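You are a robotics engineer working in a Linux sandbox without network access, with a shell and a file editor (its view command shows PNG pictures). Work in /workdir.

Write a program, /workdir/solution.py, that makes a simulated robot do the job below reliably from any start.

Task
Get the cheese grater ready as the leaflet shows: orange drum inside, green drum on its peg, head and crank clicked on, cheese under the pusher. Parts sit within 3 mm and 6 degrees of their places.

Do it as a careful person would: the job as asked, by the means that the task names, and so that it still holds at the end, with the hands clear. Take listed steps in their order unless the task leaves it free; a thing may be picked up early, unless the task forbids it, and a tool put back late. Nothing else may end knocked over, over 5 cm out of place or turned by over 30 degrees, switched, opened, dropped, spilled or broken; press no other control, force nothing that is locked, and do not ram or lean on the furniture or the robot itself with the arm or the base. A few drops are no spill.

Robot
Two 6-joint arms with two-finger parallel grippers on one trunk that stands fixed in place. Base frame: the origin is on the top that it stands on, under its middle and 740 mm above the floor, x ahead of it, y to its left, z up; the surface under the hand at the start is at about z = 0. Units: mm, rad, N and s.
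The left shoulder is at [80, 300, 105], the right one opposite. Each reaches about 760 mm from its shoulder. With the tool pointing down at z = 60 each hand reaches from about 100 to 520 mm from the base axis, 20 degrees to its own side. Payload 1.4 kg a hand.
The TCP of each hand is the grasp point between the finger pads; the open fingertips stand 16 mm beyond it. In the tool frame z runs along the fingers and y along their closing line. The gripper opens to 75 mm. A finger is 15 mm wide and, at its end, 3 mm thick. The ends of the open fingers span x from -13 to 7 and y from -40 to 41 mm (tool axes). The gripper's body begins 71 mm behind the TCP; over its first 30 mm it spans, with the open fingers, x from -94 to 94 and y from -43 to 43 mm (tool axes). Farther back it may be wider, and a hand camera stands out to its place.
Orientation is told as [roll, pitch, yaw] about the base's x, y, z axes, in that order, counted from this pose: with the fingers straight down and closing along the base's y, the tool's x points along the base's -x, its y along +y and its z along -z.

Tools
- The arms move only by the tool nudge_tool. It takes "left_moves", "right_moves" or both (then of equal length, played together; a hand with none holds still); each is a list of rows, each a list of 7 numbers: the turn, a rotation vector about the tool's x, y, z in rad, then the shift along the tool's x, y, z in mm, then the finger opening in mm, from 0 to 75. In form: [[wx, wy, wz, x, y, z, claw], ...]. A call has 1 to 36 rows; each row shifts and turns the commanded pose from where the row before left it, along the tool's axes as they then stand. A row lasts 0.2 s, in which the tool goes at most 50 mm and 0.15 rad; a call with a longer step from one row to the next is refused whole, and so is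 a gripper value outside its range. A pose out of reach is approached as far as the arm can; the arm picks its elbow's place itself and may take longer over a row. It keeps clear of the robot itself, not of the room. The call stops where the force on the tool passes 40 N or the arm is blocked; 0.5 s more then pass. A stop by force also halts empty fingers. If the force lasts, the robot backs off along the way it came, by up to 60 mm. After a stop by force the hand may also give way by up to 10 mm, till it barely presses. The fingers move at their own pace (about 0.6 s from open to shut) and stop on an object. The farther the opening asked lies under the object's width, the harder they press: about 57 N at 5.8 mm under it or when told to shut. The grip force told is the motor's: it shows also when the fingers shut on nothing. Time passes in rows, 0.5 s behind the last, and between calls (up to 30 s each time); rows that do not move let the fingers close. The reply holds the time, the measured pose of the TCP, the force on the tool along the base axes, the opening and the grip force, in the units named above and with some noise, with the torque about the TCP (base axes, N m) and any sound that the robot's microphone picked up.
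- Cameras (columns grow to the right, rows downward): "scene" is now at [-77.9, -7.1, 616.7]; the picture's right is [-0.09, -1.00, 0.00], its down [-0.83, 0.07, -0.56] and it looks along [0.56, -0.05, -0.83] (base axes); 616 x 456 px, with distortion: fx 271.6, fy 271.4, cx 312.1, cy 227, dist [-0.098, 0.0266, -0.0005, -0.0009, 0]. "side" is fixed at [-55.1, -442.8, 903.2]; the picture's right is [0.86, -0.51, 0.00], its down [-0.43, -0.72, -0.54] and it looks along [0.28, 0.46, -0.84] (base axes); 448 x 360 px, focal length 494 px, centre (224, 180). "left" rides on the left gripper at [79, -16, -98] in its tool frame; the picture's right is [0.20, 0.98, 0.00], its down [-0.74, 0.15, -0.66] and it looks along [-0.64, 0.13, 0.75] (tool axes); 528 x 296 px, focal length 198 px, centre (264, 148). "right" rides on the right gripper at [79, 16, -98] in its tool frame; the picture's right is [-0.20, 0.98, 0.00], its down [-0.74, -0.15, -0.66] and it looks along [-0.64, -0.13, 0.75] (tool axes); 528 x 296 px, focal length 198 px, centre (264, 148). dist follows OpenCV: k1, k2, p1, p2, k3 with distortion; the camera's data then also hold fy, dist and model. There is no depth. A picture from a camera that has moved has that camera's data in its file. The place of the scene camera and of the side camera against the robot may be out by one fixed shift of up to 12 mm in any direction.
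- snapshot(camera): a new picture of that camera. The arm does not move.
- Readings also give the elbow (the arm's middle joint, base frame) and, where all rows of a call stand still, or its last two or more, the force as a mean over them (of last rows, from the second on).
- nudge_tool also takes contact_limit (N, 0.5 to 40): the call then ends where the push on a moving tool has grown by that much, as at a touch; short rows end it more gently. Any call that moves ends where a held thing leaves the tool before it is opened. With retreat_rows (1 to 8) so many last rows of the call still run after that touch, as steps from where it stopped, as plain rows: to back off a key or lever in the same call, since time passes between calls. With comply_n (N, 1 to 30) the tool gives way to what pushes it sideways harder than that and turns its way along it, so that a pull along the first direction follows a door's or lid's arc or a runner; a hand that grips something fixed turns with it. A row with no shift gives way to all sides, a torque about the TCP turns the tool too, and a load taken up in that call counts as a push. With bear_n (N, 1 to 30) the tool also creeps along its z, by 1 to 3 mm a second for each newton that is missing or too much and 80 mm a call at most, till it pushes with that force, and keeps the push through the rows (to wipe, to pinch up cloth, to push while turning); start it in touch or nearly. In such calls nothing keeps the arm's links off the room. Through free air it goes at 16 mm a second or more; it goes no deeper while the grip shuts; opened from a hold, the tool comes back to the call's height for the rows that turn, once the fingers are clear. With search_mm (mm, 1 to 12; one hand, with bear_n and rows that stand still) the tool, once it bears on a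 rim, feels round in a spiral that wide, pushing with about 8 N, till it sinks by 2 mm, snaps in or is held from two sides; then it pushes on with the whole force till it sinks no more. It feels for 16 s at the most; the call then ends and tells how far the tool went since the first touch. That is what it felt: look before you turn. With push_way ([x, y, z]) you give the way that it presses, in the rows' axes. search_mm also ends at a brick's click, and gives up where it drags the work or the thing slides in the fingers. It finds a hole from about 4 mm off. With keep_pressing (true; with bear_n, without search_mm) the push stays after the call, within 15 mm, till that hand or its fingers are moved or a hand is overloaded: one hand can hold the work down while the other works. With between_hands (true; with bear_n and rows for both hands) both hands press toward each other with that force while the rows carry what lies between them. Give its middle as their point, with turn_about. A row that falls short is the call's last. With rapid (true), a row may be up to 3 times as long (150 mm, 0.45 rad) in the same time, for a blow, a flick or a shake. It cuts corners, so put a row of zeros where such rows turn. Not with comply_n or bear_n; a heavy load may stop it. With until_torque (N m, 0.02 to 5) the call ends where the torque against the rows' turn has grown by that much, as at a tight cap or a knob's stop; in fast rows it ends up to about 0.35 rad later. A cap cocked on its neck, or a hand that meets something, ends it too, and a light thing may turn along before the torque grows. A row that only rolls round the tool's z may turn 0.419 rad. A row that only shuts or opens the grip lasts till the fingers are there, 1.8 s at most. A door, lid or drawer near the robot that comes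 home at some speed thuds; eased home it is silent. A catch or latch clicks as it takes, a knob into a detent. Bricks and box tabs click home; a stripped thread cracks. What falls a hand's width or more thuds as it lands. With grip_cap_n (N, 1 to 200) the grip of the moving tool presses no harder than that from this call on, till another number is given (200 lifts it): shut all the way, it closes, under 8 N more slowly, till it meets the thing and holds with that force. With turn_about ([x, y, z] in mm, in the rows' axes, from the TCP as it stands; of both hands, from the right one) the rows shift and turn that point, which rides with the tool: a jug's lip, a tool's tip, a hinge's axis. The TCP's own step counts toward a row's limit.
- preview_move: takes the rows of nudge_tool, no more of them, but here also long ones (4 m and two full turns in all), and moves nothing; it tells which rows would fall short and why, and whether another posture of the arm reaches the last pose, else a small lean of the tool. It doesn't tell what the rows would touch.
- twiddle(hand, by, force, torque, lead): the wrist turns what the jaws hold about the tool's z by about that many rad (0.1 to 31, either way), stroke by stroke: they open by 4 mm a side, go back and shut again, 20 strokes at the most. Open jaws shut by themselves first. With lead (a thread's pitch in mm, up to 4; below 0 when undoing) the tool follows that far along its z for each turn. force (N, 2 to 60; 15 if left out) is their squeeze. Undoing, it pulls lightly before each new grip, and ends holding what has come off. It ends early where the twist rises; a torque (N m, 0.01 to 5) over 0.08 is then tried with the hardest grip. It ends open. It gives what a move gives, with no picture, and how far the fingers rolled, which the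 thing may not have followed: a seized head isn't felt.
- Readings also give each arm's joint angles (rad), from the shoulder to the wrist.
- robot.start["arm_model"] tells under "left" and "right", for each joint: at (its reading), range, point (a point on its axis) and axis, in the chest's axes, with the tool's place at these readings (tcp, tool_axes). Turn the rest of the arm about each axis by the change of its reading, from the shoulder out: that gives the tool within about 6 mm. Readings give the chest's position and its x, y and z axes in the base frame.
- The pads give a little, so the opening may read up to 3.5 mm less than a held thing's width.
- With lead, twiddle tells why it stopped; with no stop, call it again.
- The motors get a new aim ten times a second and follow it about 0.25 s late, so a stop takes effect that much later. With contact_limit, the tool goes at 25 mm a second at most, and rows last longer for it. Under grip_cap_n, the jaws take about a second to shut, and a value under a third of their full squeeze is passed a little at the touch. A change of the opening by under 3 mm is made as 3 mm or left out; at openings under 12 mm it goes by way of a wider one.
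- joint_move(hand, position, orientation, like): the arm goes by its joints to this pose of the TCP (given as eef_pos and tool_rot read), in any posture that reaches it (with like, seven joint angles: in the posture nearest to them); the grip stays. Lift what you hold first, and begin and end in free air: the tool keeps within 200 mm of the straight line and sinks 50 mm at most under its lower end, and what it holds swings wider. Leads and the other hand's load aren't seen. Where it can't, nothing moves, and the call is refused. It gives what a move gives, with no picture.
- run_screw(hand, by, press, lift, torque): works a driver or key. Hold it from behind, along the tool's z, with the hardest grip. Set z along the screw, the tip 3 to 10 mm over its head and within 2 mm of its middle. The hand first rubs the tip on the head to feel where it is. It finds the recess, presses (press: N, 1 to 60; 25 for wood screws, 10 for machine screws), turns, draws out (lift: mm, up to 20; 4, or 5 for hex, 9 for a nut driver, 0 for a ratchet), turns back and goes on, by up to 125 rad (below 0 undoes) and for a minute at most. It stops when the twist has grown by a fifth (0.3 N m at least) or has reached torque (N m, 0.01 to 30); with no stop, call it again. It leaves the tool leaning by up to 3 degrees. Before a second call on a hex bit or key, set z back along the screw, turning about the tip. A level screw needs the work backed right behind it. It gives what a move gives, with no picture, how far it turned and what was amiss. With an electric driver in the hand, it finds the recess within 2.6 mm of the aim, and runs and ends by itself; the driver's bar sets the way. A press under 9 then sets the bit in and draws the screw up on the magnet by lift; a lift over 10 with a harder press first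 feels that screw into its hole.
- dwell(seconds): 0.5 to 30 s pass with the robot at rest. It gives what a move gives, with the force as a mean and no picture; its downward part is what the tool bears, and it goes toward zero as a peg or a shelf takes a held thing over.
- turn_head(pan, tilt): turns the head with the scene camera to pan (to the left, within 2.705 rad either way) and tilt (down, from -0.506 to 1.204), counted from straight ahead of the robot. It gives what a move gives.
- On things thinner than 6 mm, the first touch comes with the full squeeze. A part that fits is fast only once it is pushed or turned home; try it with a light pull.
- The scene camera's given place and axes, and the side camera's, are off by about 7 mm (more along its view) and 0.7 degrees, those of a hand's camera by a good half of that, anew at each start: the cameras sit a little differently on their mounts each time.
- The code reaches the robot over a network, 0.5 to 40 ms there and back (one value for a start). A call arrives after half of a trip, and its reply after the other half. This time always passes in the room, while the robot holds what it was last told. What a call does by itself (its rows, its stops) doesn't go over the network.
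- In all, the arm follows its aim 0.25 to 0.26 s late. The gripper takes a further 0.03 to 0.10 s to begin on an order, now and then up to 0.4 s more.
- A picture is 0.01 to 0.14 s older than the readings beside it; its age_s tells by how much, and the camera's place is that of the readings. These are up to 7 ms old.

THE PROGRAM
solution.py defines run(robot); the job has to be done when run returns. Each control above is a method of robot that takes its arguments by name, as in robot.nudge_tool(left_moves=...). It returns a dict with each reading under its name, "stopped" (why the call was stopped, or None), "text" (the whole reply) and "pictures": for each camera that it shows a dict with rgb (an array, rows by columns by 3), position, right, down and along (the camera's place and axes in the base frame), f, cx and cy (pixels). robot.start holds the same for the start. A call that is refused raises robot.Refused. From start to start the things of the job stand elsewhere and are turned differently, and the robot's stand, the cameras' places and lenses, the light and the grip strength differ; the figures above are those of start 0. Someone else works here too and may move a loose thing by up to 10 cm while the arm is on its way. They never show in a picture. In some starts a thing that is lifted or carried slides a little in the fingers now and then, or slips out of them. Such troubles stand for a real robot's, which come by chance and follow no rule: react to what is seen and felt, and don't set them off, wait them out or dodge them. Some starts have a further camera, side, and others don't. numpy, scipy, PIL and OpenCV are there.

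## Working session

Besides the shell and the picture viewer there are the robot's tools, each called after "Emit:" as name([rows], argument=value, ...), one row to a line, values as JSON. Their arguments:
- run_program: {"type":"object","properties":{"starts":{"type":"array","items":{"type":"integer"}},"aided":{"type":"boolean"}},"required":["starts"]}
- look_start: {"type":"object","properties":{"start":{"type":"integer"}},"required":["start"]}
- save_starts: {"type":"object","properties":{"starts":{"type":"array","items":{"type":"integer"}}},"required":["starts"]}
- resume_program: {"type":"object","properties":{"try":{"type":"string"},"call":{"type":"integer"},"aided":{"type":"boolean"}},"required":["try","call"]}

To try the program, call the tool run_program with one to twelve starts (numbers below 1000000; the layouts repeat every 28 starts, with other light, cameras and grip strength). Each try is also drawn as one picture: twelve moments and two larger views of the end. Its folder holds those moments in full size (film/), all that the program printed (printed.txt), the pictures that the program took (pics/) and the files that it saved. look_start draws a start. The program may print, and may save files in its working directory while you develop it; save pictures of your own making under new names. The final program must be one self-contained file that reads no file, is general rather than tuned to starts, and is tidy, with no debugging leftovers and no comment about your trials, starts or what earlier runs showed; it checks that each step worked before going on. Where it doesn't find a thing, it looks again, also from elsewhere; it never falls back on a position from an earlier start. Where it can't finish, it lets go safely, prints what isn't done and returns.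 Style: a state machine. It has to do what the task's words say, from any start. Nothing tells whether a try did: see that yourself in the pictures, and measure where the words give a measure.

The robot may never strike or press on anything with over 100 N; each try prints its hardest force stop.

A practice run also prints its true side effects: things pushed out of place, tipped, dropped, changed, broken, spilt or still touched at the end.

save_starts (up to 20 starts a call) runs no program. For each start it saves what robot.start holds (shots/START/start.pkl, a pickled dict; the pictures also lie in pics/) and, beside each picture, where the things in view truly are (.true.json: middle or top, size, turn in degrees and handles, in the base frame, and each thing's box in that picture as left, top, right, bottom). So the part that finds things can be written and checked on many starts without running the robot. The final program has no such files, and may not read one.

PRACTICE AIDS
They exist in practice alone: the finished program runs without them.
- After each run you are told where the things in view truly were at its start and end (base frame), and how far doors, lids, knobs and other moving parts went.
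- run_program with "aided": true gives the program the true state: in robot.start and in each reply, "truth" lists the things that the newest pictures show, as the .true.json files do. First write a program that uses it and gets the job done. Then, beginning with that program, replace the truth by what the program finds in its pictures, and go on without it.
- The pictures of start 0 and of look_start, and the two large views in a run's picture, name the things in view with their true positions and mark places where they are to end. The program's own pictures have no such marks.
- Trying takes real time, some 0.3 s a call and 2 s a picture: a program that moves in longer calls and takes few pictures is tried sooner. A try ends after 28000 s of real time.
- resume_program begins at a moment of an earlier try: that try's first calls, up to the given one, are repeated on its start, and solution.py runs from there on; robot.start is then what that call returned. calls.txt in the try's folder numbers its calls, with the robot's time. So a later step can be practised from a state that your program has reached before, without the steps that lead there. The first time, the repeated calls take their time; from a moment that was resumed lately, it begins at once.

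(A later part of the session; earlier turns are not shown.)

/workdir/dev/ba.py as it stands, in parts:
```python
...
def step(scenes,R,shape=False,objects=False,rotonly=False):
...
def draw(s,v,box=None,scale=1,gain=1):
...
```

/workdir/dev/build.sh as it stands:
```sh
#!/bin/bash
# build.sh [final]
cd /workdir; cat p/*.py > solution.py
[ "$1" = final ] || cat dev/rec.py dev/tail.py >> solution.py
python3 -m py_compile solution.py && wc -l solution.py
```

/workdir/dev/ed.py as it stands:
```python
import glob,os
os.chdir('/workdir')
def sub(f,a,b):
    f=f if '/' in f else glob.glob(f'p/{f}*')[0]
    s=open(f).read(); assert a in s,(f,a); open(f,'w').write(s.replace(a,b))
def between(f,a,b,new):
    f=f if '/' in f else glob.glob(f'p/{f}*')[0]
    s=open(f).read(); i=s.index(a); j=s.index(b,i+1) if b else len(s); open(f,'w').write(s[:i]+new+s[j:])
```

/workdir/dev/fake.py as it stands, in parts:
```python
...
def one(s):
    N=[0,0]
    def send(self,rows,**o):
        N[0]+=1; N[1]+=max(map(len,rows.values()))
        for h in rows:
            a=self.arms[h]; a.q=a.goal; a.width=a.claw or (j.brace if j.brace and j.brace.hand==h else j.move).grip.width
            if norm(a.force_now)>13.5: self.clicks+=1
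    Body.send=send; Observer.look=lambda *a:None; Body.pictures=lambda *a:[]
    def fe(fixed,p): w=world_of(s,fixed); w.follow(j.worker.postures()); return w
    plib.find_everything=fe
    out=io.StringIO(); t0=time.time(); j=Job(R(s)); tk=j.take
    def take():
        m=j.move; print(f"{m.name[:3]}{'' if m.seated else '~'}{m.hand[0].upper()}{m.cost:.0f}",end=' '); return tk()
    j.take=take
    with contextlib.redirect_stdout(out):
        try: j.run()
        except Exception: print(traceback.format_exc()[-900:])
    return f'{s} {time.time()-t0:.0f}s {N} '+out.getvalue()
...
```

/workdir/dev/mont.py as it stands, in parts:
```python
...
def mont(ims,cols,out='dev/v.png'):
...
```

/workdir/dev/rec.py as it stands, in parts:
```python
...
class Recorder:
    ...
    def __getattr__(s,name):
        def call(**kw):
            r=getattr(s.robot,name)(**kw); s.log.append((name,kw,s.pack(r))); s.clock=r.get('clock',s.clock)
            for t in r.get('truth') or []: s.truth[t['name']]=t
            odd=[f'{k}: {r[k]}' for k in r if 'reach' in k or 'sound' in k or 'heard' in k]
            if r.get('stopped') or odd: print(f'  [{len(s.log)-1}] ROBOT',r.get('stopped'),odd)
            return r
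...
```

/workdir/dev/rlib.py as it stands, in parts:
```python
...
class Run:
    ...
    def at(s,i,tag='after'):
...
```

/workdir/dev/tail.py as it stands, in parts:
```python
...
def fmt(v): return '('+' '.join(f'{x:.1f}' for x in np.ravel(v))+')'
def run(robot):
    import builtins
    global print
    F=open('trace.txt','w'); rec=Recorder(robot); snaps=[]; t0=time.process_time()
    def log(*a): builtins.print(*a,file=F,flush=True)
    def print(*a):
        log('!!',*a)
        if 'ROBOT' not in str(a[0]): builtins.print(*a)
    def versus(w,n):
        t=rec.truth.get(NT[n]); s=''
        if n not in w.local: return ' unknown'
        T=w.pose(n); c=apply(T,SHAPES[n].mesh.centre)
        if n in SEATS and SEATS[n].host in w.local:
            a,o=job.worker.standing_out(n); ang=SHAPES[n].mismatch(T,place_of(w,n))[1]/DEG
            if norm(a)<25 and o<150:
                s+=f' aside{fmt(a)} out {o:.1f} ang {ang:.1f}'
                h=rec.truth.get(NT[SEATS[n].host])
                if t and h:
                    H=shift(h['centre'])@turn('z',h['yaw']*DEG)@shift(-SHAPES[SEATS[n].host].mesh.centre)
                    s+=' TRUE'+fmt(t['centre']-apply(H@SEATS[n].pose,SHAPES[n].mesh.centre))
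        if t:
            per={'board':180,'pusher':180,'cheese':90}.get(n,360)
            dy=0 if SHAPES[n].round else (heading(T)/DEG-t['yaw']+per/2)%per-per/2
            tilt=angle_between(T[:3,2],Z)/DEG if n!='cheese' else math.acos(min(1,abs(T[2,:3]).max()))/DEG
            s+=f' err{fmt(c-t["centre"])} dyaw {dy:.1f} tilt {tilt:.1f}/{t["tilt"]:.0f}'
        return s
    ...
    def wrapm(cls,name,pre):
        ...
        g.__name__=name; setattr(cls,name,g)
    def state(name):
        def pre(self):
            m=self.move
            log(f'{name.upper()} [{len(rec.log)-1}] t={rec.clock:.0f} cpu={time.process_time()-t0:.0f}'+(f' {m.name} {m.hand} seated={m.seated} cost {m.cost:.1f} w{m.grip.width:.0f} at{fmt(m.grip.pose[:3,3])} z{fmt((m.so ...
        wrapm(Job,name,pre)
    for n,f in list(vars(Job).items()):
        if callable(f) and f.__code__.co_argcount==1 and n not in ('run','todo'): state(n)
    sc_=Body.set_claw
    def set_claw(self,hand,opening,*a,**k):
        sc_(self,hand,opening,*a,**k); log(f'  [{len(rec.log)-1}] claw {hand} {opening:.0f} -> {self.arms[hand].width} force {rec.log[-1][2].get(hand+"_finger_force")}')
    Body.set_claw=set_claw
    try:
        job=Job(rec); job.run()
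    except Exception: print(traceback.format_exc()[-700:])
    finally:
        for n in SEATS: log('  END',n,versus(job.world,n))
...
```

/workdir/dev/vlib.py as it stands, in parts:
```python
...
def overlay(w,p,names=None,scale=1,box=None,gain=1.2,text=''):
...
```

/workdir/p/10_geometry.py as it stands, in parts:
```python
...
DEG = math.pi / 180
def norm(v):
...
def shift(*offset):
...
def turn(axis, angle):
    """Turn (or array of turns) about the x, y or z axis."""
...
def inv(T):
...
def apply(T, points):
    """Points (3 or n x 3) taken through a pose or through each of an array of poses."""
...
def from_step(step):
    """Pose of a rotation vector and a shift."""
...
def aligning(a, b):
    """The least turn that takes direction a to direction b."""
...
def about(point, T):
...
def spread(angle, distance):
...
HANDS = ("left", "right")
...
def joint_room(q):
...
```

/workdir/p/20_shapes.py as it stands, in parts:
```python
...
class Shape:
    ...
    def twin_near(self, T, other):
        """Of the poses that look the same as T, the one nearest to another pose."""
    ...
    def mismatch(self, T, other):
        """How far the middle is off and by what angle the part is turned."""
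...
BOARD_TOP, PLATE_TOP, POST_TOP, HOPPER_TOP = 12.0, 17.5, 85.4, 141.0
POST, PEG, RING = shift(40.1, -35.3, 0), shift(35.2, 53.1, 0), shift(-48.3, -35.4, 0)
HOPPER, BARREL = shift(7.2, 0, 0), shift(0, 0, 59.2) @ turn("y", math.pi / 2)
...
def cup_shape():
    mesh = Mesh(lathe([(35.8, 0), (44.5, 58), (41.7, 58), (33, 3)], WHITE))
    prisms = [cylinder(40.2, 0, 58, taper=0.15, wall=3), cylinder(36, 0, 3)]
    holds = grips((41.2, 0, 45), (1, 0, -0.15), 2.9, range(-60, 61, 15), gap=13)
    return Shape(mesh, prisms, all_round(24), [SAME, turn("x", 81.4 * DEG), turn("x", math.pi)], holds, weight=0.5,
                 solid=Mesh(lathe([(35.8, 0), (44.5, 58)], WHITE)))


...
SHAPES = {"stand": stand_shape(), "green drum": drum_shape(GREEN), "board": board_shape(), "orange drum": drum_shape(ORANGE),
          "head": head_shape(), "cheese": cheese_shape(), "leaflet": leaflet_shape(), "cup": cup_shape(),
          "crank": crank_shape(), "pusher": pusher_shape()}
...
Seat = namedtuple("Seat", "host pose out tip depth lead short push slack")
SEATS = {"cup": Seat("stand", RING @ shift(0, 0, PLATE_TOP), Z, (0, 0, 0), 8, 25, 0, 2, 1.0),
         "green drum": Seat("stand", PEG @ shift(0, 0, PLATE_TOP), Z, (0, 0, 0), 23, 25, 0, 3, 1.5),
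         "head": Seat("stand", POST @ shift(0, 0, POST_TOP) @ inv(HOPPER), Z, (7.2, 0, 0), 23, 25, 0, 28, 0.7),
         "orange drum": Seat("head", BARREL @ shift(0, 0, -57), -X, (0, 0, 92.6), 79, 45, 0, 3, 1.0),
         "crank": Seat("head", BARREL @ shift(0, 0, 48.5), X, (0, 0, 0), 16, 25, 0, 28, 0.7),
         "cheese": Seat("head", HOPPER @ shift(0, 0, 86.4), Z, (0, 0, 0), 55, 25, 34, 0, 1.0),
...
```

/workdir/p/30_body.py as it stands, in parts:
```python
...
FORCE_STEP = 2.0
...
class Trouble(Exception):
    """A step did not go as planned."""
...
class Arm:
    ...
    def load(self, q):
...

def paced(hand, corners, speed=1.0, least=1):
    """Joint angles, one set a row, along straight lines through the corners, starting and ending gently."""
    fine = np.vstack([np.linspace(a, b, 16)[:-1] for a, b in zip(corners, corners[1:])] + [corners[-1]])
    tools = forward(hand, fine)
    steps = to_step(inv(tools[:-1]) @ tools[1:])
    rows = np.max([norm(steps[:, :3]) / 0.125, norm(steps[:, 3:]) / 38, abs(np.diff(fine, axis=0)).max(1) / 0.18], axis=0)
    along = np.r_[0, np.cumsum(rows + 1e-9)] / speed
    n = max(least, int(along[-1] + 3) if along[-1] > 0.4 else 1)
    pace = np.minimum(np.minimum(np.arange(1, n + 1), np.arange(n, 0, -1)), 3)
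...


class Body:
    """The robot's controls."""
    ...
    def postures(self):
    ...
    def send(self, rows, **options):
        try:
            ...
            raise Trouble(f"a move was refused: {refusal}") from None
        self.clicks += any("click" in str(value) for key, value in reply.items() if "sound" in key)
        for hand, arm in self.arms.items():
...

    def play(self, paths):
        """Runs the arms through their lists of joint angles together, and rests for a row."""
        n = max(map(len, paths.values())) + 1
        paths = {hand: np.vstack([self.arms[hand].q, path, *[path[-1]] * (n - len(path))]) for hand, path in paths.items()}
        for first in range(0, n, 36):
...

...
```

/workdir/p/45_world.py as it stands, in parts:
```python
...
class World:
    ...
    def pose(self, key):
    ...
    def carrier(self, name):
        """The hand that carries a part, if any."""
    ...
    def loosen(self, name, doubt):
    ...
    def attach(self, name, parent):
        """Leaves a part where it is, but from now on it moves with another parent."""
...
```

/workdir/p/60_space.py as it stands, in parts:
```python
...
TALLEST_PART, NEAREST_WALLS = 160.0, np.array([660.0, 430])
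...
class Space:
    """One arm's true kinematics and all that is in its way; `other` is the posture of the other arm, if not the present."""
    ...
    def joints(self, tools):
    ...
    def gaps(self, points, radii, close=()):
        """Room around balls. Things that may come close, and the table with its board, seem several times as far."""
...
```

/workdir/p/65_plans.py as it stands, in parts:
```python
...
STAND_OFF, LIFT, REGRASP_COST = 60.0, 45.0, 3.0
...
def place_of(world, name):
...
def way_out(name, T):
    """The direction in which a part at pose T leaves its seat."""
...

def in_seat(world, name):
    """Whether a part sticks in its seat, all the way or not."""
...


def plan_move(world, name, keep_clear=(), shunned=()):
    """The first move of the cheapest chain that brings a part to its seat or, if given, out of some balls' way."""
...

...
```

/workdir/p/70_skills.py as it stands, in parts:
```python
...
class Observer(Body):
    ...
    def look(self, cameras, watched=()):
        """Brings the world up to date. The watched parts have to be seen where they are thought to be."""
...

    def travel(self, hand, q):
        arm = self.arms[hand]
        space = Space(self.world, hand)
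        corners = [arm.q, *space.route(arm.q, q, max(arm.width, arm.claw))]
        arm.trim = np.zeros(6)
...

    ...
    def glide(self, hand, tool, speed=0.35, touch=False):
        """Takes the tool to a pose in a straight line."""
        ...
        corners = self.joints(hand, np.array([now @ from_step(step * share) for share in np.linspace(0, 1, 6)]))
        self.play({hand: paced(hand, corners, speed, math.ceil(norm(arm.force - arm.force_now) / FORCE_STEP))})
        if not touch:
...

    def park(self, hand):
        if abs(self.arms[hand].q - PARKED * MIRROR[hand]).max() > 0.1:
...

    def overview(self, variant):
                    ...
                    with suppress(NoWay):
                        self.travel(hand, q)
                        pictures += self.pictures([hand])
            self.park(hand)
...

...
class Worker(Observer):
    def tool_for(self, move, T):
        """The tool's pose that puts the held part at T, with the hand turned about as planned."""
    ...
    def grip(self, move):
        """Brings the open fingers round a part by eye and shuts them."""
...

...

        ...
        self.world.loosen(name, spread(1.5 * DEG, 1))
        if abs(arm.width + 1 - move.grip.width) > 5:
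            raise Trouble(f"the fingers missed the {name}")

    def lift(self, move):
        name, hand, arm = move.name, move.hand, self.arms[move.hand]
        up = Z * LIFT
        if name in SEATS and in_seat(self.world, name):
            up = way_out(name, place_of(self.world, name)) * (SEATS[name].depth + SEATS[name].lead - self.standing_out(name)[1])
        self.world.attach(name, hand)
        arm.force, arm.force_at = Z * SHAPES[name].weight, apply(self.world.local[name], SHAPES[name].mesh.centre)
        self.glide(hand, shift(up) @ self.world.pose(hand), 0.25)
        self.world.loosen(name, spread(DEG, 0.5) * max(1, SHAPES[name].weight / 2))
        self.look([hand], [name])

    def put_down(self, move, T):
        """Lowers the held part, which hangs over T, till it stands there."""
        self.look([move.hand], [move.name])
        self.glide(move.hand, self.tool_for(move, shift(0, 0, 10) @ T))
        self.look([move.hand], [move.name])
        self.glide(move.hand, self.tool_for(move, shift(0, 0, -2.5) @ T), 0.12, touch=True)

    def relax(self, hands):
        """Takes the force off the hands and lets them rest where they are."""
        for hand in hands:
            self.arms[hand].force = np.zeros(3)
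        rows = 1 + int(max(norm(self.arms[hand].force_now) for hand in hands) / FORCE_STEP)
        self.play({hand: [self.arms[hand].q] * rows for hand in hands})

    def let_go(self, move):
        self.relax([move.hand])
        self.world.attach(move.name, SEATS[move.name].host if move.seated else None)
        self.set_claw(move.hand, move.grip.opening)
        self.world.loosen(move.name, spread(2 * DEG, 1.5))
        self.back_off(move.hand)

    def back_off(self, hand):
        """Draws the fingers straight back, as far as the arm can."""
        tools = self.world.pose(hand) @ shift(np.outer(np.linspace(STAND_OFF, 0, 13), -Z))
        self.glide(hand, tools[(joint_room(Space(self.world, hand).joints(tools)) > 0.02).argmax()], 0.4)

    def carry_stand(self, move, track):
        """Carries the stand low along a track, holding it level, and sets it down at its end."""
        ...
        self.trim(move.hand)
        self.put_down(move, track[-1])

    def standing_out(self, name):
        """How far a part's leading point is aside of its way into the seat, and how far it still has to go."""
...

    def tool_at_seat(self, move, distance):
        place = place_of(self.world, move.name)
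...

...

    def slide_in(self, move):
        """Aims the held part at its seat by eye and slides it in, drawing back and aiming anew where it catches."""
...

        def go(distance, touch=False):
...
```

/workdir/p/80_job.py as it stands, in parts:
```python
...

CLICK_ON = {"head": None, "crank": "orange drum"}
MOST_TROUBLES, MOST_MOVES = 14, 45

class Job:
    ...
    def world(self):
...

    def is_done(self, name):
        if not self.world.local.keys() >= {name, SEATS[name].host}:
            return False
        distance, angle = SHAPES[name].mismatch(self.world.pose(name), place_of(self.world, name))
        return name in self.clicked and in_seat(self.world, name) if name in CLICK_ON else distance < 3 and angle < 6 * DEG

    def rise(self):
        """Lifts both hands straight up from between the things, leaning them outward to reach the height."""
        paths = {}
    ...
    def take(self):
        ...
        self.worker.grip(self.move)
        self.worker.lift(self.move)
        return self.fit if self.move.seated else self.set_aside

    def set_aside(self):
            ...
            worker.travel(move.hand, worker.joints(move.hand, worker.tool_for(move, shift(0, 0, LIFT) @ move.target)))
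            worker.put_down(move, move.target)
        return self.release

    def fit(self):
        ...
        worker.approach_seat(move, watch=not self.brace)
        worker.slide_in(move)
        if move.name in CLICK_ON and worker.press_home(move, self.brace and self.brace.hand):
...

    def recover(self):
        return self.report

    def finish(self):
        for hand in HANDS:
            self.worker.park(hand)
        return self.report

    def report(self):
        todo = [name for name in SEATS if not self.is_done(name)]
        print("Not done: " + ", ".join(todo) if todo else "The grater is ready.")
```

View /workdir/dev/v.png

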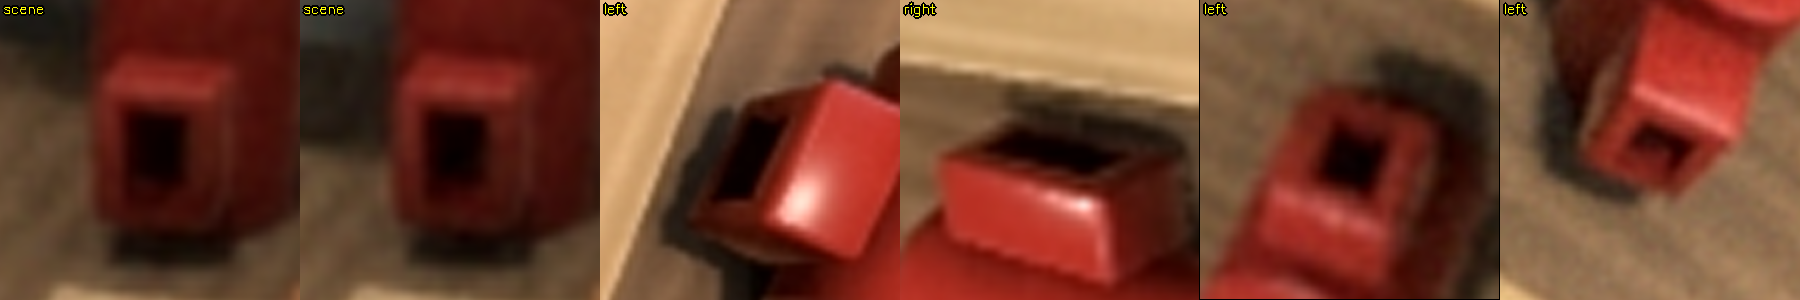

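```bash
cd /workdir/dev; python3 - <<'E'
from ed import *
sub('30','def paced(hand, corners, speed=1.0, least=1):','def paced(hand, corners, speed=1.0):')
sub('30','n = max(least, int(along[-1] + 3) if along[-1] > 0.4 else 1)','n = int(along[-1] + 3) if along[-1] > 0.4 else 1')
sub('30','''        """Runs the arms through their lists of joint angles together, and rests for a row."""
        n = max(map(len, paths.values())) + 1
''','''        """Runs the arms through their lists of joint angles together, while their forces build up, and rests for a row."""
        ramps = {hand: [arm.goal] * math.ceil(norm(arm.force - arm.force_now) / FORCE_STEP - 0.01) for hand, arm in self.arms.items()}
        n = max(map(len, [*paths.values(), *ramps.values()])) + 1
        paths = {hand: path for hand, path in {**ramps, **paths}.items() if len(path)}
''')
sub('30','''self.clicks += any("click" in str(value) for key, value in reply.items() if "sound" in key)''','''self.clicks += "click" in reply["text"]''')
sub('70','paced(hand, corners, speed, math.ceil(norm(arm.force - arm.force_now) / FORCE_STEP))','paced(hand, corners, speed)')
sub('70','''    def travel(self, hand, q):
        arm = self.arms[hand]
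        space = Space(self.world, hand)
''','''    def travel(self, hand, q, floor=0.0):
        arm, space = self.arms[hand], Space(self.world, hand)
        space.floor = max(space.floor, floor)
''')
sub('70','''                        self.travel(hand, q)
''','''                        self.travel(hand, q, TALLEST_PART)
''')
sub('70','''        if abs(arm.width + 1 - move.grip.width) > 5:
            raise Trouble(f"the fingers missed the {name}")
''','''        if abs(arm.width - move.grip.width) > min(5, 0.7 * move.grip.width):
            raise Trouble(f"the fingers missed the {name}")

    def carries(self, move):
        return self.world.carrier(move.name) == move.hand and self.arms[move.hand].width > 0.4 * move.grip.width
''')
between('70','    def lift(self, move):','    def back_off(','''    def lift(self, move):
        """Takes up the gripped part's weight and raises it, or draws it out of its seat."""
        name, hand, arm = move.name, move.hand, self.arms[move.hand]
        up = Z * LIFT
        if name in SEATS and in_seat(self.world, name, 15):
            up = way_out(name, place_of(self.world, name)) * (SEATS[name].depth + SEATS[name].lead - standing_out(self.world, name)[1])
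        self.world.attach(name, hand)
        arm.force, arm.force_at = Z * SHAPES[name].weight, apply(self.world.local[name], SHAPES[name].mesh.centre)
        self.draw(hand, up, 0.25)
        self.world.loosen(name, spread(DEG, 0.5) * max(1, SHAPES[name].weight / 2))

    def put_down(self, move):
        """Lowers the held part, which hangs over its target, till it stands there."""
        for height, speed in ((10, 0.35), (-2.5, 0.12)):
            with suppress(Trouble):
                self.look([move.hand], [move.name])
            self.glide(move.hand, self.tool_for(move, shift(0, 0, height) @ move.target), speed, touch=height < 0)

    def sink(self, hand):
        """Lowers the hand till its load meets what lies below."""
        space, drops = Space(self.world, hand), np.arange(0, 400, 2)
        touching = space.gaps(apply(shift(np.outer(drops, -Z)) @ self.world.pose(hand), space.load[:, :3]), 0).min(1) < 0
        self.draw(hand, -Z * drops[touching.argmax()], 0.15)

    def relax(self, hands):
        """Takes the push off the hands and lets them rest where they are."""
        for hand in hands:
            self.arms[hand].force = Z * sum(SHAPES[name].weight for name in self.world.local if self.world.carrier(name) == hand)
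        self.play({hand: [self.arms[hand].q] for hand in hands})

    def let_go(self, move):
        self.world.attach(move.name, SEATS[move.name].host if move.seated and in_seat(self.world, move.name) else None)
        self.relax([move.hand])
        self.set_claw(move.hand, move.grip.opening)
        self.world.loosen(move.name, spread(2 * DEG, 1.5))
        self.draw(move.hand, -STAND_OFF * self.world.pose(move.hand)[:3, 2], 0.4)

''')
between('70','    def back_off(','    def carry_stand(','')
sub('70','''    def park(self, hand):''','''    def draw(self, hand, offset, speed):
        """Shifts the tool by an offset, or by as much of it as the arm can."""
        tools = shift(np.outer(np.linspace(1, 0, 13), offset)) @ self.world.pose(hand)
        reached = joint_room(Space(self.world, hand).joints(tools)) > -0.02
        self.glide(hand, tools[reached.argmax()], speed)

    def park(self, hand):''')
sub('70','self.put_down(move, track[-1])','self.put_down(move)')
between('70','    def standing_out(','    def tool_at_seat(','')
between('70','    def slide_in(',None,'''    def line_up(self, move):
        """Brings the held part just before the mouth of its seat, by eye."""
        seat = SEATS[move.name]
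        for gap in (12, 9, 7, 6, 6):
            self.glide(move.hand, self.tool_at_seat(move, seat.depth + gap), 0.2)
            self.look(HANDS, [move.name, seat.host])
            aside, out = standing_out(self.world, move.name)
            if norm(aside) < seat.slack and out < seat.depth + 11:
                break

    def push(self, move, force, brace):
        """Sets the force with which the held part is pushed toward its seat, and with which a bracing hand pushes back."""
        T, shape, tip = self.world.pose(move.name), SHAPES[move.name], SEATS[move.name].tip
        out = way_out(move.name, place_of(self.world, move.name))
        point = apply(T, tip) + out * (out @ T[:3, :3] @ (shape.mesh.centre - tip))
        forces = {move.hand: Z * shape.weight - out * force, **({brace.hand: out * (force + 1)} if brace else {})}
        for hand, value in forces.items():
            self.arms[hand].force, self.arms[hand].force_at = value, apply(inv(self.world.pose(hand)), point)

    def wiggle(self, move, tool, radius):
        """Circles the held part across its way in, and twists it a little, about a pose of the tool."""
        tip, out = apply(self.world.pose(move.name), SEATS[move.name].tip), way_out(move.name, place_of(self.world, move.name))
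        t = np.linspace(0, 1, 34)
        steps = np.c_[np.outer(np.sin(17 * t) * 0.7 * DEG, out), apply(aligning(Z, out) @ turn("z", 24 * t), X)]
        steps *= np.interp(t, (0, 0.85, 1), (0, radius, 0))[:, None]
        self.play({move.hand: self.joints(move.hand, np.array([about(tip, from_step(step)) @ tool for step in steps]))})

    def feed(self, move, brace):
        """Slides the lined-up part in step by step. Where it sticks, it is wiggled and pushed harder.

        Tells whether it has got home; a part that clicks on has to be heard doing so.
        """
        name, seat, clicks = move.name, SEATS[move.name], self.clicks
        (aside, out), stride, force, stalls = standing_out(self.world, name), 13, 0, 0
        while stalls < 3:
            entered = out < seat.depth - 4
            goal = max(out - stride, min(out - 1, seat.short - 2 * (seat.push > 0)))
            tool = shift(aside * entered) @ self.tool_at_seat(move, goal)
            self.push(move, force, brace)
            self.glide(move.hand, tool, 0.12, touch=True)
            if stride < 5 and self.clicks == clicks:
                self.wiggle(move, tool, 1.5 if entered else 3 + stalls)
            self.look(HANDS, [name, seat.host])
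            before, (aside, out) = out, standing_out(self.world, name)
            if self.clicks > clicks if name in CLICK_ON else out < seat.short + 1:
                return True
            if norm(aside) > 5:
                return False
            stride, most = (13 if out < goal + 2 and not force else 3), seat.push if entered else min(seat.push, 4)
            if out > before - 1.2:
                force, stalls = min(most, 1.4 * force + 2.5), stalls + (force >= most)
        return name not in CLICK_ON and out < seat.short + 3

    def insert(self, move, brace):
        self.look(HANDS, [move.name, SEATS[move.name].host])
        for _ in range(4):
            self.line_up(move)
            home = self.feed(move, brace)
            self.relax([each.hand for each in (move, brace) if each])
            if home:
                return
        raise Trouble(f"the {move.name} does not go home")


''')
between('65','def in_seat(','def plan_move(','''def standing_out(world, name):
    """How far a part's leading point is aside of its way into the seat, and how far it still has to go."""
    place = place_of(world, name)
    offset, out = apply(SHAPES[name].twin_near(world.pose(name), place) - place, SEATS[name].tip), way_out(name, place)
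    return offset - out * (offset @ out), offset @ out


def in_seat(world, name, margin=0.0):
    """Whether a part sticks in its seat, all the way or not, or stands within a margin before it."""
    if not world.local.keys() >= {name, SEATS[name].host}:
        return False
    (aside, out), angle = standing_out(world, name), SHAPES[name].mismatch(world.pose(name), place_of(world, name))[1]
    return norm(aside) < 9 + margin and abs(out) < SEATS[name].depth + 3 * margin and angle < 0.25


''')
between('20','SEATS = {',None,'''SEATS = {"cup": Seat("stand", RING @ shift(0, 0, 18), Z, (0, 0, 0), 8, 25, 0, 3, 1.5),
         "green drum": Seat("stand", PEG @ shift(0, 0, 18), Z, (0, 0, 0), 23, 25, 0, 6, 1.5),
         "head": Seat("stand", POST @ shift(0, 0, POST_TOP) @ inv(HOPPER), Z, (7.2, 0, 0), 23, 25, 0, 30, 1.0),
         "orange drum": Seat("head", BARREL @ shift(0, 0, -57), -X, (0, 0, 92.6), 79, 45, 0, 4, 1.5),
         "crank": Seat("head", BARREL @ shift(0, 0, 48.5), X, (0, 0, 0), 16, 25, 0, 28, 1.0),
         "cheese": Seat("head", HOPPER @ shift(0, 0, 86.4), Z, (0, 0, 0), 55, 25, 34, 0, 1.2),
         "pusher": Seat("head", HOPPER @ shift(0, 0, 122.4), Z, (0, 0, 0), 19, 25, 3, 0, 1.0)}
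# The parts that click on, each with the part that has to be held against the push.
CLICK_ON = {"head": None, "crank": "orange drum"}


''')
sub('20','(1, 0, -0.15), 2.9,','(1, 0, -0.15), 4.5,')
sub('80','''CLICK_ON = {"head": None, "crank": "orange drum"}\n''','')
between('80','    def is_done(','    def rise(','''    def is_done(self, name):
        if not in_seat(self.world, name):
            return False
        aside, out = standing_out(self.world, name)
        angle = SHAPES[name].mismatch(self.world.pose(name), place_of(self.world, name))[1]
        return name in self.clicked if name in CLICK_ON else norm(aside) < 4 and out < 3 and angle < 6 * DEG

''')
sub('80','''        self.worker.lift(self.move)
''','''        self.worker.lift(self.move)
        self.worker.look([self.move.hand], [self.move.name])
''')
sub('80','worker.put_down(move, move.target)','worker.put_down(move)')
between('80','        worker.slide_in(move)','        return self.release','''        worker.insert(move, self.brace)
        self.clicked.add(move.name)
''')
between('80','    def recover(self):','    def finish(','''    def recover(self):
        """Frees the hands after trouble. A part that is still held goes back to its old place, or else straight down."""
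        worker, move, brace = self.worker, self.move, self.brace
        worker.relax(HANDS)
        if brace:
            self.brace = None
            worker.let_go(brace)
        if move:
            self.shunned[move.name].append((move.hand, move.grip))
            if worker.carries(move):
                if move.name in SEATS and move.target is not move.source and move.source[2, 3] < 90:
                    self.move = move._replace(target=move.source, seated=False)
                    worker.lift(move)
                    return self.set_aside
                with suppress(Trouble):
                    worker.sink(move.hand)
            self.move = None
            worker.let_go(move)
        return self.survey if self.troubles < MOST_TROUBLES else self.finish

''')
sub('dev/tail.py','job.worker.standing_out(n)','standing_out(w,n)')
sub('dev/tail.py',"    sc_=Body.set_claw","""    wrapm(Worker,'push',lambda s,m,f,b: log(f'    push {f:.1f}') if f else 0)
    wrapm(Worker,'line_up',lambda s,m: log('    line up'))
    sd=Body.send
    def send(self,rows,**o):
        try: sd(self,rows,**o)
        finally:
            r=rec.log[-1][2]
            for h in rows:
                if norm(self.arms[h].force_now)>2 and self.arms[h].force_now[2]<5: log('      ft',h,r.get(h+'_ft_force'),r.get(h+'_ft_torque'),'want',fmt(-self.arms[h].force_now))
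    Body.send=send
    sc_=Body.set_claw""")
sub('dev/rec.py',"if 'reach' in k or 'sound' in k or 'heard' in k]","if 'reach' in k or 'sound' in k or 'heard' in k]+[l for l in r['text'].split('\\n') if 'click' in l or 'thud' in l]")
sub('dev/tail.py',"def run(robot):","MOST_TROUBLES=4\ndef run(robot):")
sub('dev/fake.py',"    Body.send=send;","    plib.MOST_TROUBLES=0; plib.MOST_MOVES=20\n    Body.send=send;")
E
OMP_NUM_THREADS=1 python3 fake.py 3 5; ./build.sh
```

```text
3 34s [203, 2138] cup~R0 hea~L0 sta~R0 cupR0 greR0 heaL1 ora~R5 oraL1 craR4 cheR1 pusR1 The grater is ready.
5 32s [195, 2059] hea~R0 sta~R1 cupL0 greR0 heaR1 ora~R5 oraL1 cra~R9 craR7 cheR0 pusL1 The grater is ready.
1974 solution.py
```

Emit:
run_program(starts=[10,5,3,7], aided=true)

```text
start 10: the program ran to its end; ended at 621 s after 314 calls; force stops 0; side effects: none; picture: runs/019_start10/film.png
truly, at the start (base frame, mm): grater stand middle [230.0, -100.0, 66.0], turned -121.0 degrees; catch cup middle [379.0, 119.0, 41.0], turned -88.0 degrees; coarse drum middle [221.0, 212.0, 73.0], turned -171.0 degrees; fine drum middle [423.0, -249.0, 73.0], turned 41.0 degrees; cheddar cube middle [462.0, -346.0, 30.0], turned 171.0 degrees; food pusher middle [436.0, 241.0, 44.0], turned -64.0 degrees; grater head middle [181.0, 117.0, 83.0], turned 92.0 degrees; grater crank middle [183.0, -302.0, 35.0], turned 11.0 degrees; short beech board middle [315.0, -74.0, 6.0], turned -88.0 degrees; cheese grater leaflet middle [598.0, -55.0, 133.0], turned -91.0 degrees
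truly, at the end (base frame, mm): grater stand middle [342.0, 87.0, 66.0], turned 29.0 degrees; catch cup middle [316.0, 34.0, 59.0], turned 22.0 degrees; coarse drum middle [221.0, 213.0, 73.0], turned -171.0 degrees; fine drum middle [348.0, 149.0, 91.0], turned -159.0 degrees; cheddar cube middle [462.0, -345.0, 30.0], turned 171.0 degrees; food pusher middle [436.0, 241.0, 44.0], turned -64.0 degrees; grater head middle [387.0, 70.0, 169.0], turned 29.0 degrees; grater crank middle [182.0, -302.0, 35.0], turned 11.0 degrees; short beech board middle [315.0, -73.0, 6.0], turned -88.0 degrees
fit: a pose is out of the left arm's reach
release: stopped in row 7 (left hand): the held thing left the tool; the commanded pose is now the measured one
choose: no way to move the stand
choose: no way to move the stand
Not done: head, orange drum, crank, cheese, pusher
calls 315 clock 621 cpu 106

start 5: the program ran to its end; ended at 1071 s after 769 calls; force stops 0; side effects: none; picture: runs/019_start5/film.png
truly, at the start (base frame, mm): grater stand middle [206.0, -83.0, 64.0], turned 0.0 degrees; catch cup middle [383.0, 127.0, 41.0], turned -89.0 degrees; coarse drum middle [199.0, 221.0, 73.0], turned -74.0 degrees; fine drum middle [351.0, -219.0, 73.0], turned 89.0 degrees; cheddar cube middle [254.0, -398.0, 30.0], turned 25.0 degrees; food pusher middle [343.0, 272.0, 44.0], turned 32.0 degrees; grater head middle [277.0, 80.0, 83.0], turned -86.0 degrees; grater crank middle [192.0, -257.0, 35.0], turned -9.0 degrees; short beech board middle [317.0, -64.0, 6.0], turned -89.0 degrees; cheese grater leaflet middle [602.0, -88.0, 133.0], turned -87.0 degrees
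truly, at the end (base frame, mm): grater stand middle [368.0, 351.0, 60.0], turned -36.0 degrees; catch cup middle [308.0, 352.0, 54.0], turned -30.0 degrees; coarse drum middle [200.0, 221.0, 73.0], turned -74.0 degrees; fine drum middle [427.0, 375.0, 83.0], turned -177.0 degrees; cheddar cube middle [254.0, -398.0, 30.0], turned 25.0 degrees; food pusher middle [211.0, 336.0, 21.0], turned 95.0 degrees; grater head middle [373.0, 309.0, 166.0], turned -36.0 degrees; grater crank middle [192.0, -257.0, 35.0], turned -9.0 degrees; short beech board middle [318.0, -64.0, 6.0], turned -89.0 degrees
fit: the head does not go home
fit: the stand is not where it was
fit: the stand is not where it was
set_aside: stopped in row 28 (left hand): the arm was blocked; the commanded pose is now the measured one
Not done: cup, green drum, head, orange drum, crank, cheese, pusher
calls 770 clock 1072 cpu 162

start 3: the program ran to its end; ended at 627 s after 346 calls; force stops 1, the hardest at 40 N; side effects: none; picture: runs/019_start3/film.png
truly, at the start (base frame, mm): grater stand middle [213.0, -110.0, 64.0], turned 13.0 degrees; catch cup middle [390.0, 63.0, 41.0], turned -91.0 degrees; coarse drum middle [221.0, 231.0, 73.0], turned 161.0 degrees; fine drum middle [353.0, -297.0, 73.0], turned 94.0 degrees; cheddar cube middle [217.0, -353.0, 30.0], turned -90.0 degrees; food pusher middle [428.0, 158.0, 44.0], turned 177.0 degrees; grater head middle [234.0, 84.0, 83.0], turned -14.0 degrees; grater crank middle [239.0, -458.0, 35.0], turned 0.0 degrees; short beech board middle [316.0, -125.0, 6.0], turned -91.0 degrees; cheese grater leaflet middle [593.0, -135.0, 133.0], turned -93.0 degrees
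truly, at the end (base frame, mm): grater stand middle [414.0, 313.0, 58.0], turned 1.0 degrees; catch cup middle [367.0, 277.0, 54.0], turned 15.0 degrees; coarse drum middle [222.0, 231.0, 73.0], turned 161.0 degrees; fine drum middle [448.0, 368.0, 80.0], turned -113.0 degrees; cheddar cube middle [217.0, -353.0, 30.0], turned -90.0 degrees; food pusher middle [439.0, 167.0, 33.0], turned -171.0 degrees; grater head middle [450.0, 287.0, 163.0], turned 1.0 degrees; grater crank middle [239.0, -458.0, 35.0], turned 0.0 degrees; short beech board middle [317.0, -125.0, 6.0], turned -91.0 degrees
fit: the stand is not where it was
set_aside: stopped in row 13 (left hand): the arm was blocked; the commanded pose is now the measured one
recover: stopped in row 1 (left hand): the force on the tool passed its limit at 40 N (the readings are from after the stop); the commanded pose is now the measured one
survey: no free way for the left arm
finish: no free way for the left arm
Not done: head, orange drum, crank, cheese, pusher
calls 347 clock 627 cpu 110

start 7: the program ran to its end; ended at 847 s after 419 calls; force stops 0; side effects: none; picture: runs/019_start7/film.png
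truly, at the start (base frame, mm): grater stand middle [152.0, -135.0, 63.0], turned 3.0 degrees; catch cup middle [372.0, -53.0, 41.0], turned -13.0 degrees; coarse drum middle [158.0, 209.0, 73.0], turned 91.0 degrees; fine drum middle [355.0, -192.0, 73.0], turned 54.0 degrees; cheddar cube middle [250.0, -264.0, 30.0], turned 33.0 degrees; food pusher middle [246.0, 46.0, 44.0], turned 3.0 degrees; grater head middle [152.0, 113.0, 83.0], turned 73.0 degrees; grater crank middle [160.0, -384.0, 35.0], turned 19.0 degrees; short beech board middle [279.0, -89.0, 6.0], turned -88.0 degrees; cheese grater leaflet middle [567.0, -84.0, 133.0], turned -89.0 degrees
truly, at the end (base frame, mm): grater stand middle [313.0, 162.0, 66.0], turned 24.0 degrees; catch cup middle [283.0, 111.0, 59.0], turned 116.0 degrees; coarse drum middle [156.0, 208.0, 73.0], turned 88.0 degrees; fine drum middle [323.0, 223.0, 91.0], turned -149.0 degrees; cheddar cube middle [251.0, -263.0, 30.0], turned 33.0 degrees; grater head middle [355.0, 143.0, 169.0], turned 24.0 degrees; grater crank middle [160.0, -384.0, 35.0], turned 19.0 degrees; short beech board middle [279.0, -88.0, 6.0], turned -88.0 degrees
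fit: the stand is not where it was
release: stopped in row 5 (left hand): the held thing left the tool; the commanded pose is now the measured one
survey: not found: green drum, head, stand
survey: not found: head, stand
Not done: cup, green drum, head, orange drum, crank, cheese, pusher
calls 420 clock 847 cpu 159
```

```bash
cd /workdir; cat > dev/tr.sh <<'E'
#!/bin/bash
# tr.sh RUN START 'regex to begin at' nlines [width]
grep -m1 -A${4:-40} -E "$3" /workdir/runs/$(printf %03d $1)_start$2/trace.txt | sed 's/ LOW.*//' | cut -c1-${5:-150}
E
chmod +x dev/tr.sh; for s in 10 5; do dev/tr.sh 19 $s 'TAKE.*head.*seated=True' 75 | grep -v '] stand' | sed 's/ err.*tilt/ tilt/'; echo; done; grep -h ROBOT runs/019*/trace.txt | cut -c1-200 | head
```

```text
TAKE [137] t=247 cpu=61 head left seated=True cost 1.4 w45 at(5.7 0.0 121.3) z(0.7 0.4 -0.6)->(-0.2 -0.7 -0.6) (368.9 137.6 12.9)->(269.9 -75.1 98.7)
  [140] head 0.91/234 tilt 0.2/0
  [142] head 0.85/229 tilt 0.2/0
  [144] head 0.87/247 tilt 0.3/0
  [146] head 0.83/250 tilt 0.3/0
  [147] claw left 0 -> 45.6 force 53.9
  [149] head 0.90/250 tilt 1.0/0
FIT [149] t=267 cpu=63
  [153] head 0.86/414 aside(1.8 -0.9 -0.0) out 49.3 ang 1.1 TRUE(0.8 -1.9 48.1) tilt 0.6/1
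    line up
  [156] head 0.83/423 aside(0.5 -0.9 -0.0) out 31.8 ang 0.3 TRUE(0.8 -1.9 31.1) tilt 0.5/0
  [159] head 0.84/422 aside(1.6 -2.0 -0.0) out 32.3 ang 0.5 TRUE(1.8 -2.9 31.1) tilt 0.2/0
  [162] head 0.85/425 aside(0.6 -1.8 -0.0) out 31.2 ang 0.4 TRUE(0.8 -2.9 30.1) tilt 0.0/0
  [165] head 0.86/422 aside(-0.9 -1.4 0.0) out 30.4 ang 0.1 TRUE(-0.2 -2.9 29.1) tilt 0.3/0
  [168] head 0.82/428 aside(-2.1 -0.5 0.0) out 28.1 ang 0.3 TRUE(-2.2 -1.9 27.1) tilt 0.4/0
  [171] head 0.84/428 aside(-1.7 -0.3 0.0) out 22.8 ang 0.5 TRUE(-1.2 -0.9 22.1) tilt 0.5/0
  [175] head 0.85/430 aside(-0.7 0.1 0.0) out 21.6 ang 0.3 TRUE(-0.2 -0.9 21.1) tilt 0.4/0
  [178] head 0.87/430 aside(-0.5 0.3 0.0) out 21.7 ang 1.3 TRUE(-1.2 1.1 21.1) tilt 1.1/1
    push 2.5
  [182] head 0.82/433 aside(-0.1 0.9 0.0) out 15.7 ang 0.6 TRUE(0.8 -0.9 15.1) tilt 0.7/1
    push 2.5
  [186] head 0.81/433 aside(0.1 0.8 -0.0) out 15.2 ang 0.4 TRUE(-0.2 -0.9 14.1) tilt 0.3/0
    push 6.0
      ft left [0.0, -0.7, 5.8] [-0.03, 0.05, 0.0] want (0.0 -0.0 4.5)
      ft left [0.5, -0.4, 2.4] [-0.17, -0.02, 0.06] want (0.0 -0.0 4.5)
  [190] head 0.81/444 aside(-0.4 0.5 0.0) out 8.4 ang 0.5 TRUE(0.8 -1.9 8.1) tilt 0.7/1
    push 6.0
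      ft left [2.8, -1.6, 6.3] [0.05, 0.01, 0.06] want (0.0 -0.0 4.5)
      ft left [0.6, -1.4, 5.2] [0.01, 0.0, 0.07] want (0.0 -0.0 4.5)
  [194] head 0.83/445 aside(-0.5 0.1 0.0) out 7.3 ang 0.2 TRUE(-0.2 -0.9 7.1) tilt 0.1/0
    push 10.9
      ft left [-0.7, 0.4, 9.9] [0.08, -0.01, 0.08] want (0.0 -0.0 9.4)
      ft left [-1.9, 2.2, 7.8] [-0.06, -0.04, 0.05] want (0.0 -0.0 9.4)
  [198] head 0.82/442 aside(-0.2 -0.0 0.0) out 6.1 ang 0.4 TRUE(-0.2 -0.9 6.1) tilt 0.2/0
    push 17.8
      ft left [-0.9, 0.2, 17.5] [0.01, -0.03, 0.06] want (0.1 -0.0 16.3)
!!   [200] ROBOT None ['heard: snap']
      ft left [-2.0, 1.0, 13.8] [-0.51, -0.16, 0.08] want (0.1 -0.0 16.3)
  [202] head 0.77/448 aside(-0.4 0.4 0.0) out 0.7 ang 0.3 TRUE(-0.2 -0.9 0.1) tilt 0.2/0
    push 17.8
      ft left [2.3, -2.8, 18.4] [0.17, 0.22, -0.08] want (0.0 -0.0 16.3)
      ft left [1.2, 0.3, 16.9] [-0.18, -0.02, 0.06] want (0.0 -0.0 16.3)
  [206] head 0.77/448 aside(-0.5 0.1 0.0) out 0.2 ang 0.2 TRUE(-0.2 -0.9 0.1) tilt 0.2/0
    push 27.4
      ft left [0.1, 0.3, 25.3] [-0.16, 0.03, 0.04] want (0.1 -0.0 25.9)
      ft left [-1.3, 1.2, 22.3] [-0.46, -0.03, 0.1] want (0.1 -0.0 25.9)
  [210] head 0.68/439 aside(-3.0 0.6 0.0) out -4.7 ang 0.7 TRUE(-0.2 -0.9 0.1) tilt 0.8/0
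    push 27.4
      ft left [3.2, -1.8, 28.1] [0.31, 0.31, -0.07] want (0.1 -0.0 25.9)
      ft left [-1.5, 0.2, 24.1] [-0.12, 0.18, 0.05] want (0.1 -0.0 25.9)
  [214] head 0.68/444 aside(-3.7 -1.1 0.0) out -3.9 ang 0.5 TRUE(-0.2 -0.9 0.1) tilt 0.5/0
    push 30.0
      ft left [-1.3, 2.8, 26.9] [-0.41, 0.2, 0.01] want (0.1 -0.0 28.5)
      ft left [-1.6, 2.1, 25.3] [-0.48, 0.17, 0.08] want (0.1 -0.0 28.5)
  [218] head 0.70/446 aside(-4.4 -1.9 0.0) out -3.6 ang 0.6 TRUE(-0.2 -0.9 0.1) tilt 0.6/0
    push 30.0
      ft left [-0.3, 2.3, 26.9] [-0.49, 0.09, 0.04] want (0.1 -0.0 28.5)

TAKE [163] t=298 cpu=63 head left seated=True cost 1.2 w45 at(5.7 0.0 121.3) z(0.8 -0.0 -0.6)->(-0.2 -0.7 -0.6) (498.6 360.5 3.4)->(259.8 -48.9 98.1)
  [165] head 0.86/221 tilt 0.6/0
  [167] head 0.80/258 tilt 0.8/0
  [169] head 0.80/256 tilt 0.8/0
  [170] claw left 0 -> 45.6 force 49.8
  [172] head 0.83/257 tilt 1.9/1
FIT [172] t=309 cpu=64
!!   [174] ROBOT None ["right hand out of reach, approached as far as the arm can: row 18 (row 18: the arm can't take that pose from this posture; sho
  [176] head 0.80/247 aside(1.3 -0.4 -0.0) out 42.8 ang 0.9 TRUE(0.8 -5.9 41.1) tilt 0.6/2
  [180] head 0.77/507 aside(1.1 -1.0 -0.0) out 42.6 ang 0.8 TRUE(0.8 -5.9 41.1) tilt 0.5/2
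    line up
  [183] head 0.79/245 aside(-1.7 0.7 0.0) out 32.7 ang 0.7 TRUE(-1.2 -5.9 31.1) tilt 0.9/1
  [187] head 0.77/516 aside(-2.0 0.3 0.0) out 32.2 ang 0.7 TRUE(-1.2 -5.9 31.1) tilt 0.9/1
  [190] head 0.84/247 aside(-2.3 0.3 0.0) out 31.1 ang 0.7 TRUE(-2.2 -5.9 30.1) tilt 0.7/2
  [194] head 0.77/509 aside(-2.6 -0.1 0.0) out 31.0 ang 0.8 TRUE(-2.2 -5.9 30.1) tilt 0.7/2
  [197] head 0.75/247 aside(0.4 -1.1 -0.0) out 30.5 ang 0.2 TRUE(0.8 -5.9 29.1) tilt 0.4/2
  [201] head 0.77/506 aside(0.3 -1.2 -0.0) out 30.4 ang 0.3 TRUE(0.8 -5.9 29.1) tilt 0.4/2
  [204] head 0.76/248 aside(-0.6 -0.0 0.0) out 28.5 ang 0.3 TRUE(-0.2 -4.9 28.1) tilt 0.6/2
  [208] head 0.78/511 aside(-0.6 -0.2 0.0) out 28.5 ang 0.4 TRUE(-0.2 -4.9 28.1) tilt 0.6/2
  [211] head 0.79/245 aside(-0.6 0.8 0.0) out 23.4 ang 0.8 TRUE(-0.2 -3.9 23.1) tilt 0.5/3
  [215] head 0.76/507 aside(-0.5 0.3 0.0) out 23.4 ang 0.8 TRUE(-0.2 -3.9 23.1) tilt 0.6/3
  [219] head 0.72/245 aside(-0.4 -1.6 -0.0) out 23.8 ang 0.7 TRUE(-0.2 -6.9 23.1) tilt 0.5/3
  [223] head 0.81/506 aside(-1.4 -7.7 -0.0) out 25.2 ang 3.2 TRUE(-0.2 -6.9 23.1) tilt 3.0/3
    line up
  [227] head 0.78/243 aside(-0.3 -0.2 0.0) out 36.5 ang 0.8 TRUE(-0.2 -1.9 35.1) tilt 0.6/1
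  [231] head 0.81/509 aside(-0.3 -0.5 -0.0) out 36.4 ang 0.9 TRUE(-0.2 -1.9 35.1) tilt 0.7/1
  [234] head 0.79/243 aside(-0.8 -1.0 -0.0) out 33.6 ang 0.3 TRUE(-0.2 -2.9 32.1) tilt 0.2/0
  [238] head 0.81/508 aside(-0.9 -1.2 -0.0) out 33.5 ang 0.3 TRUE(-0.2 -2.9 32.1) tilt 0.1/0
  [241] head 0.79/246 aside(-0.1 -2.5 -0.0) out 31.2 ang 0.3 TRUE(0.8 -3.9 30.1) tilt 0.1/0
  [245] head 0.82/507 aside(0.0 -2.6 -0.0) out 31.1 ang 0.3 TRUE(0.8 -3.9 30.1) tilt 0.1/0
  [248] head 0.78/247 aside(-1.1 -1.5 -0.0) out 28.8 ang 0.4 TRUE(-0.2 -3.9 27.1) tilt 0.4/0
  [252] head 0.83/505 aside(-1.2 -1.6 0.0) out 28.7 ang 0.4 TRUE(-0.2 -3.9 27.1) tilt 0.4/0
  [255] head 0.85/246 aside(-0.9 3.6 0.0) out 26.9 ang 2.1 TRUE(-0.2 -2.9 26.1) tilt 2.2/1
  [259] head 0.80/511 aside(-0.9 3.5 0.0) out 26.8 ang 2.1 TRUE(-0.2 -2.9 26.1) tilt 2.2/1
  [262] head 0.80/246 aside(-1.2 2.2 0.0) out 22.9 ang 0.6 TRUE(-1.2 -2.9 23.1) tilt 0.4/3
  [266] head 0.77/509 aside(-1.3 1.8 0.0) out 22.9 ang 0.5 TRUE(-1.2 -2.9 23.1) tilt 0.4/3
  [270] head 0.71/247 aside(-0.1 0.2 0.0) out 23.2 ang 0.7 TRUE(-0.2 -3.9 23.1) tilt 0.6/3
  [274] head 0.77/509 aside(-0.2 -0.3 0.0) out 23.3 ang 0.8 TRUE(-0.2 -2.9 23.1) tilt 0.7/3
    push 2.5
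  [278] head 0.72/248 aside(-0.8 -0.2 0.0) out 23.2 ang 0.8 TRUE(-0.2 -1.9 23.1) tilt 0.7/3
  [282] head 0.76/509 aside(-0.6 -0.5 0.0) out 23.2 ang 0.9 TRUE(-0.2 -1.9 23.1) tilt 0.7/3
    push 4.0
      ft left [-2.0, 0.6, 0.3] [-0.01, -0.02, -0.02] want (0.0 -0.0 2.5)
      ft left [-1.6, 0.8, 1.5] [0.04, 0.01, -0.04] want (0.0 -0.0 2.5)
  [286] head 0.80/241 aside(0.1 2.2 0.0) out 22.4 ang 0.5 TRUE(-0.2 -2.9 23.1) tilt 0.4/3

!!   [200] ROBOT None ['heard: snap']
!!   [246] ROBOT stopped in row 7 (left hand): the held thing left the tool; the commanded pose is now the measured one []
!!   [253] ROBOT None ['left hand out of reach, approached as far as the arm can: row 1 (row 1: joint 4 at its end (1 is at the shoulder); short by 7.0 mm and 0.035 rad)']
!!   [210] ROBOT None ['heard: snap']
!!   [337] ROBOT stopped in row 13 (left hand): the arm was blocked; the commanded pose is now the measured one []
!!   [341] ROBOT stopped in row 1 (left hand): the force on the tool passed its limit at 40 N (the readings are from after the stop); the commanded pose is now the measured one []
!!   [174] ROBOT None ["right hand out of reach, approached as far as the arm can: row 18 (row 18: the arm can't take that pose from this posture; short by 16.0 mm and 0.035 rad)"]
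!!   [534] ROBOT None ['heard: snap']
!!   [608] ROBOT None ['heard: pop']
!!   [723] ROBOT None ['heard: snap']
```

```bash
cd /workdir/dev; cat > t5.py <<'E'
from rlib import *
R=Run(19,5); print(R.log[174][2]['text']); w,P=R.at(176); print(w.postures['right'].q); ims=[overlay(w,p) for p in P]
w,P=R.at(223); ims+=[overlay(w,p) for p in P if p.camera=='left']
R=Run(19,10)
for i in (206,210):
    w,P=R.at(i); ims+=[overlay(w,p) for p in P]; print(w.postures['right'].q)
mont(ims,3,'v.png')
E
python3 t5.py; grep -A12 "FIT \[172" ../runs/019_start5/trace.txt | grep stand
```

```text
clock: 319.6
left_eef_pos: [252.5, -62.1, 274.8]
left_tool_rot: [-0.032, -0.934, -1.756]
left_ft_force: [0.9, -0.1, -0.4]
left_ft_torque: [0.03, 0.01, 0.05]
left_grip_width: 45.6
left_finger_force: 49.2
left_joint angles: [0.869, 0.148, 0.0, 1.255, 1.058, 0.873, -0.646]
left_elbow: [98.0, 254.9, 366.0]
right_eef_pos: [180.0, -199.1, 338.5]
right_tool_rot: [1.438, -0.909, -0.932]
right_ft_force: [-0.8, 0.4, -0.7]
right_ft_torque: [-0.01, 0.03, -0.08]
right_grip_width: 74.9
right_finger_force: 0.1
right_joint angles: [0.667, -1.248, 0.0, 2.115, 0.785, 1.703, 0.668]
right_elbow: [-120.9, -442.0, 189.0]
right hand out of reach, approached as far as the arm can: row 18 (row 18: the arm can't take that pose from this posture; short by 16.0 mm and 0.035 rad)
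right joints allow a turn about the tool's z of: [0.0, 0.0]
chest position: [0.0, -0.1, 105.1]
chest axes: [[1.0, 0.0, 0.0], [0.0, 1.0, 0.0], [0.0, 0.0, 1.0]]
[-2.43 -0.72  2.17 -3.1   0.18  2.47]
[ 1.6  -0.53  2.25  0.88 -0.97 -1.  ]
[ 1.6  -0.53  2.25  0.88 -0.97 -1.  ]
  [176] stand 0.00/0 err(0.7 0.2 0.7) dyaw -0.2 tilt 0.3/0
  [180] stand 0.78/259 err(0.5 0.1 0.8) dyaw -0.1 tilt 0.3/0
  [183] stand 0.00/0 err(0.5 0.1 0.8) dyaw -0.1 tilt 0.3/0
  [187] stand 0.77/243 err(0.4 0.1 0.8) dyaw -0.0 tilt 0.3/0
  [190] stand 0.00/0 err(0.4 0.1 0.8) dyaw -0.0 tilt 0.3/0
```

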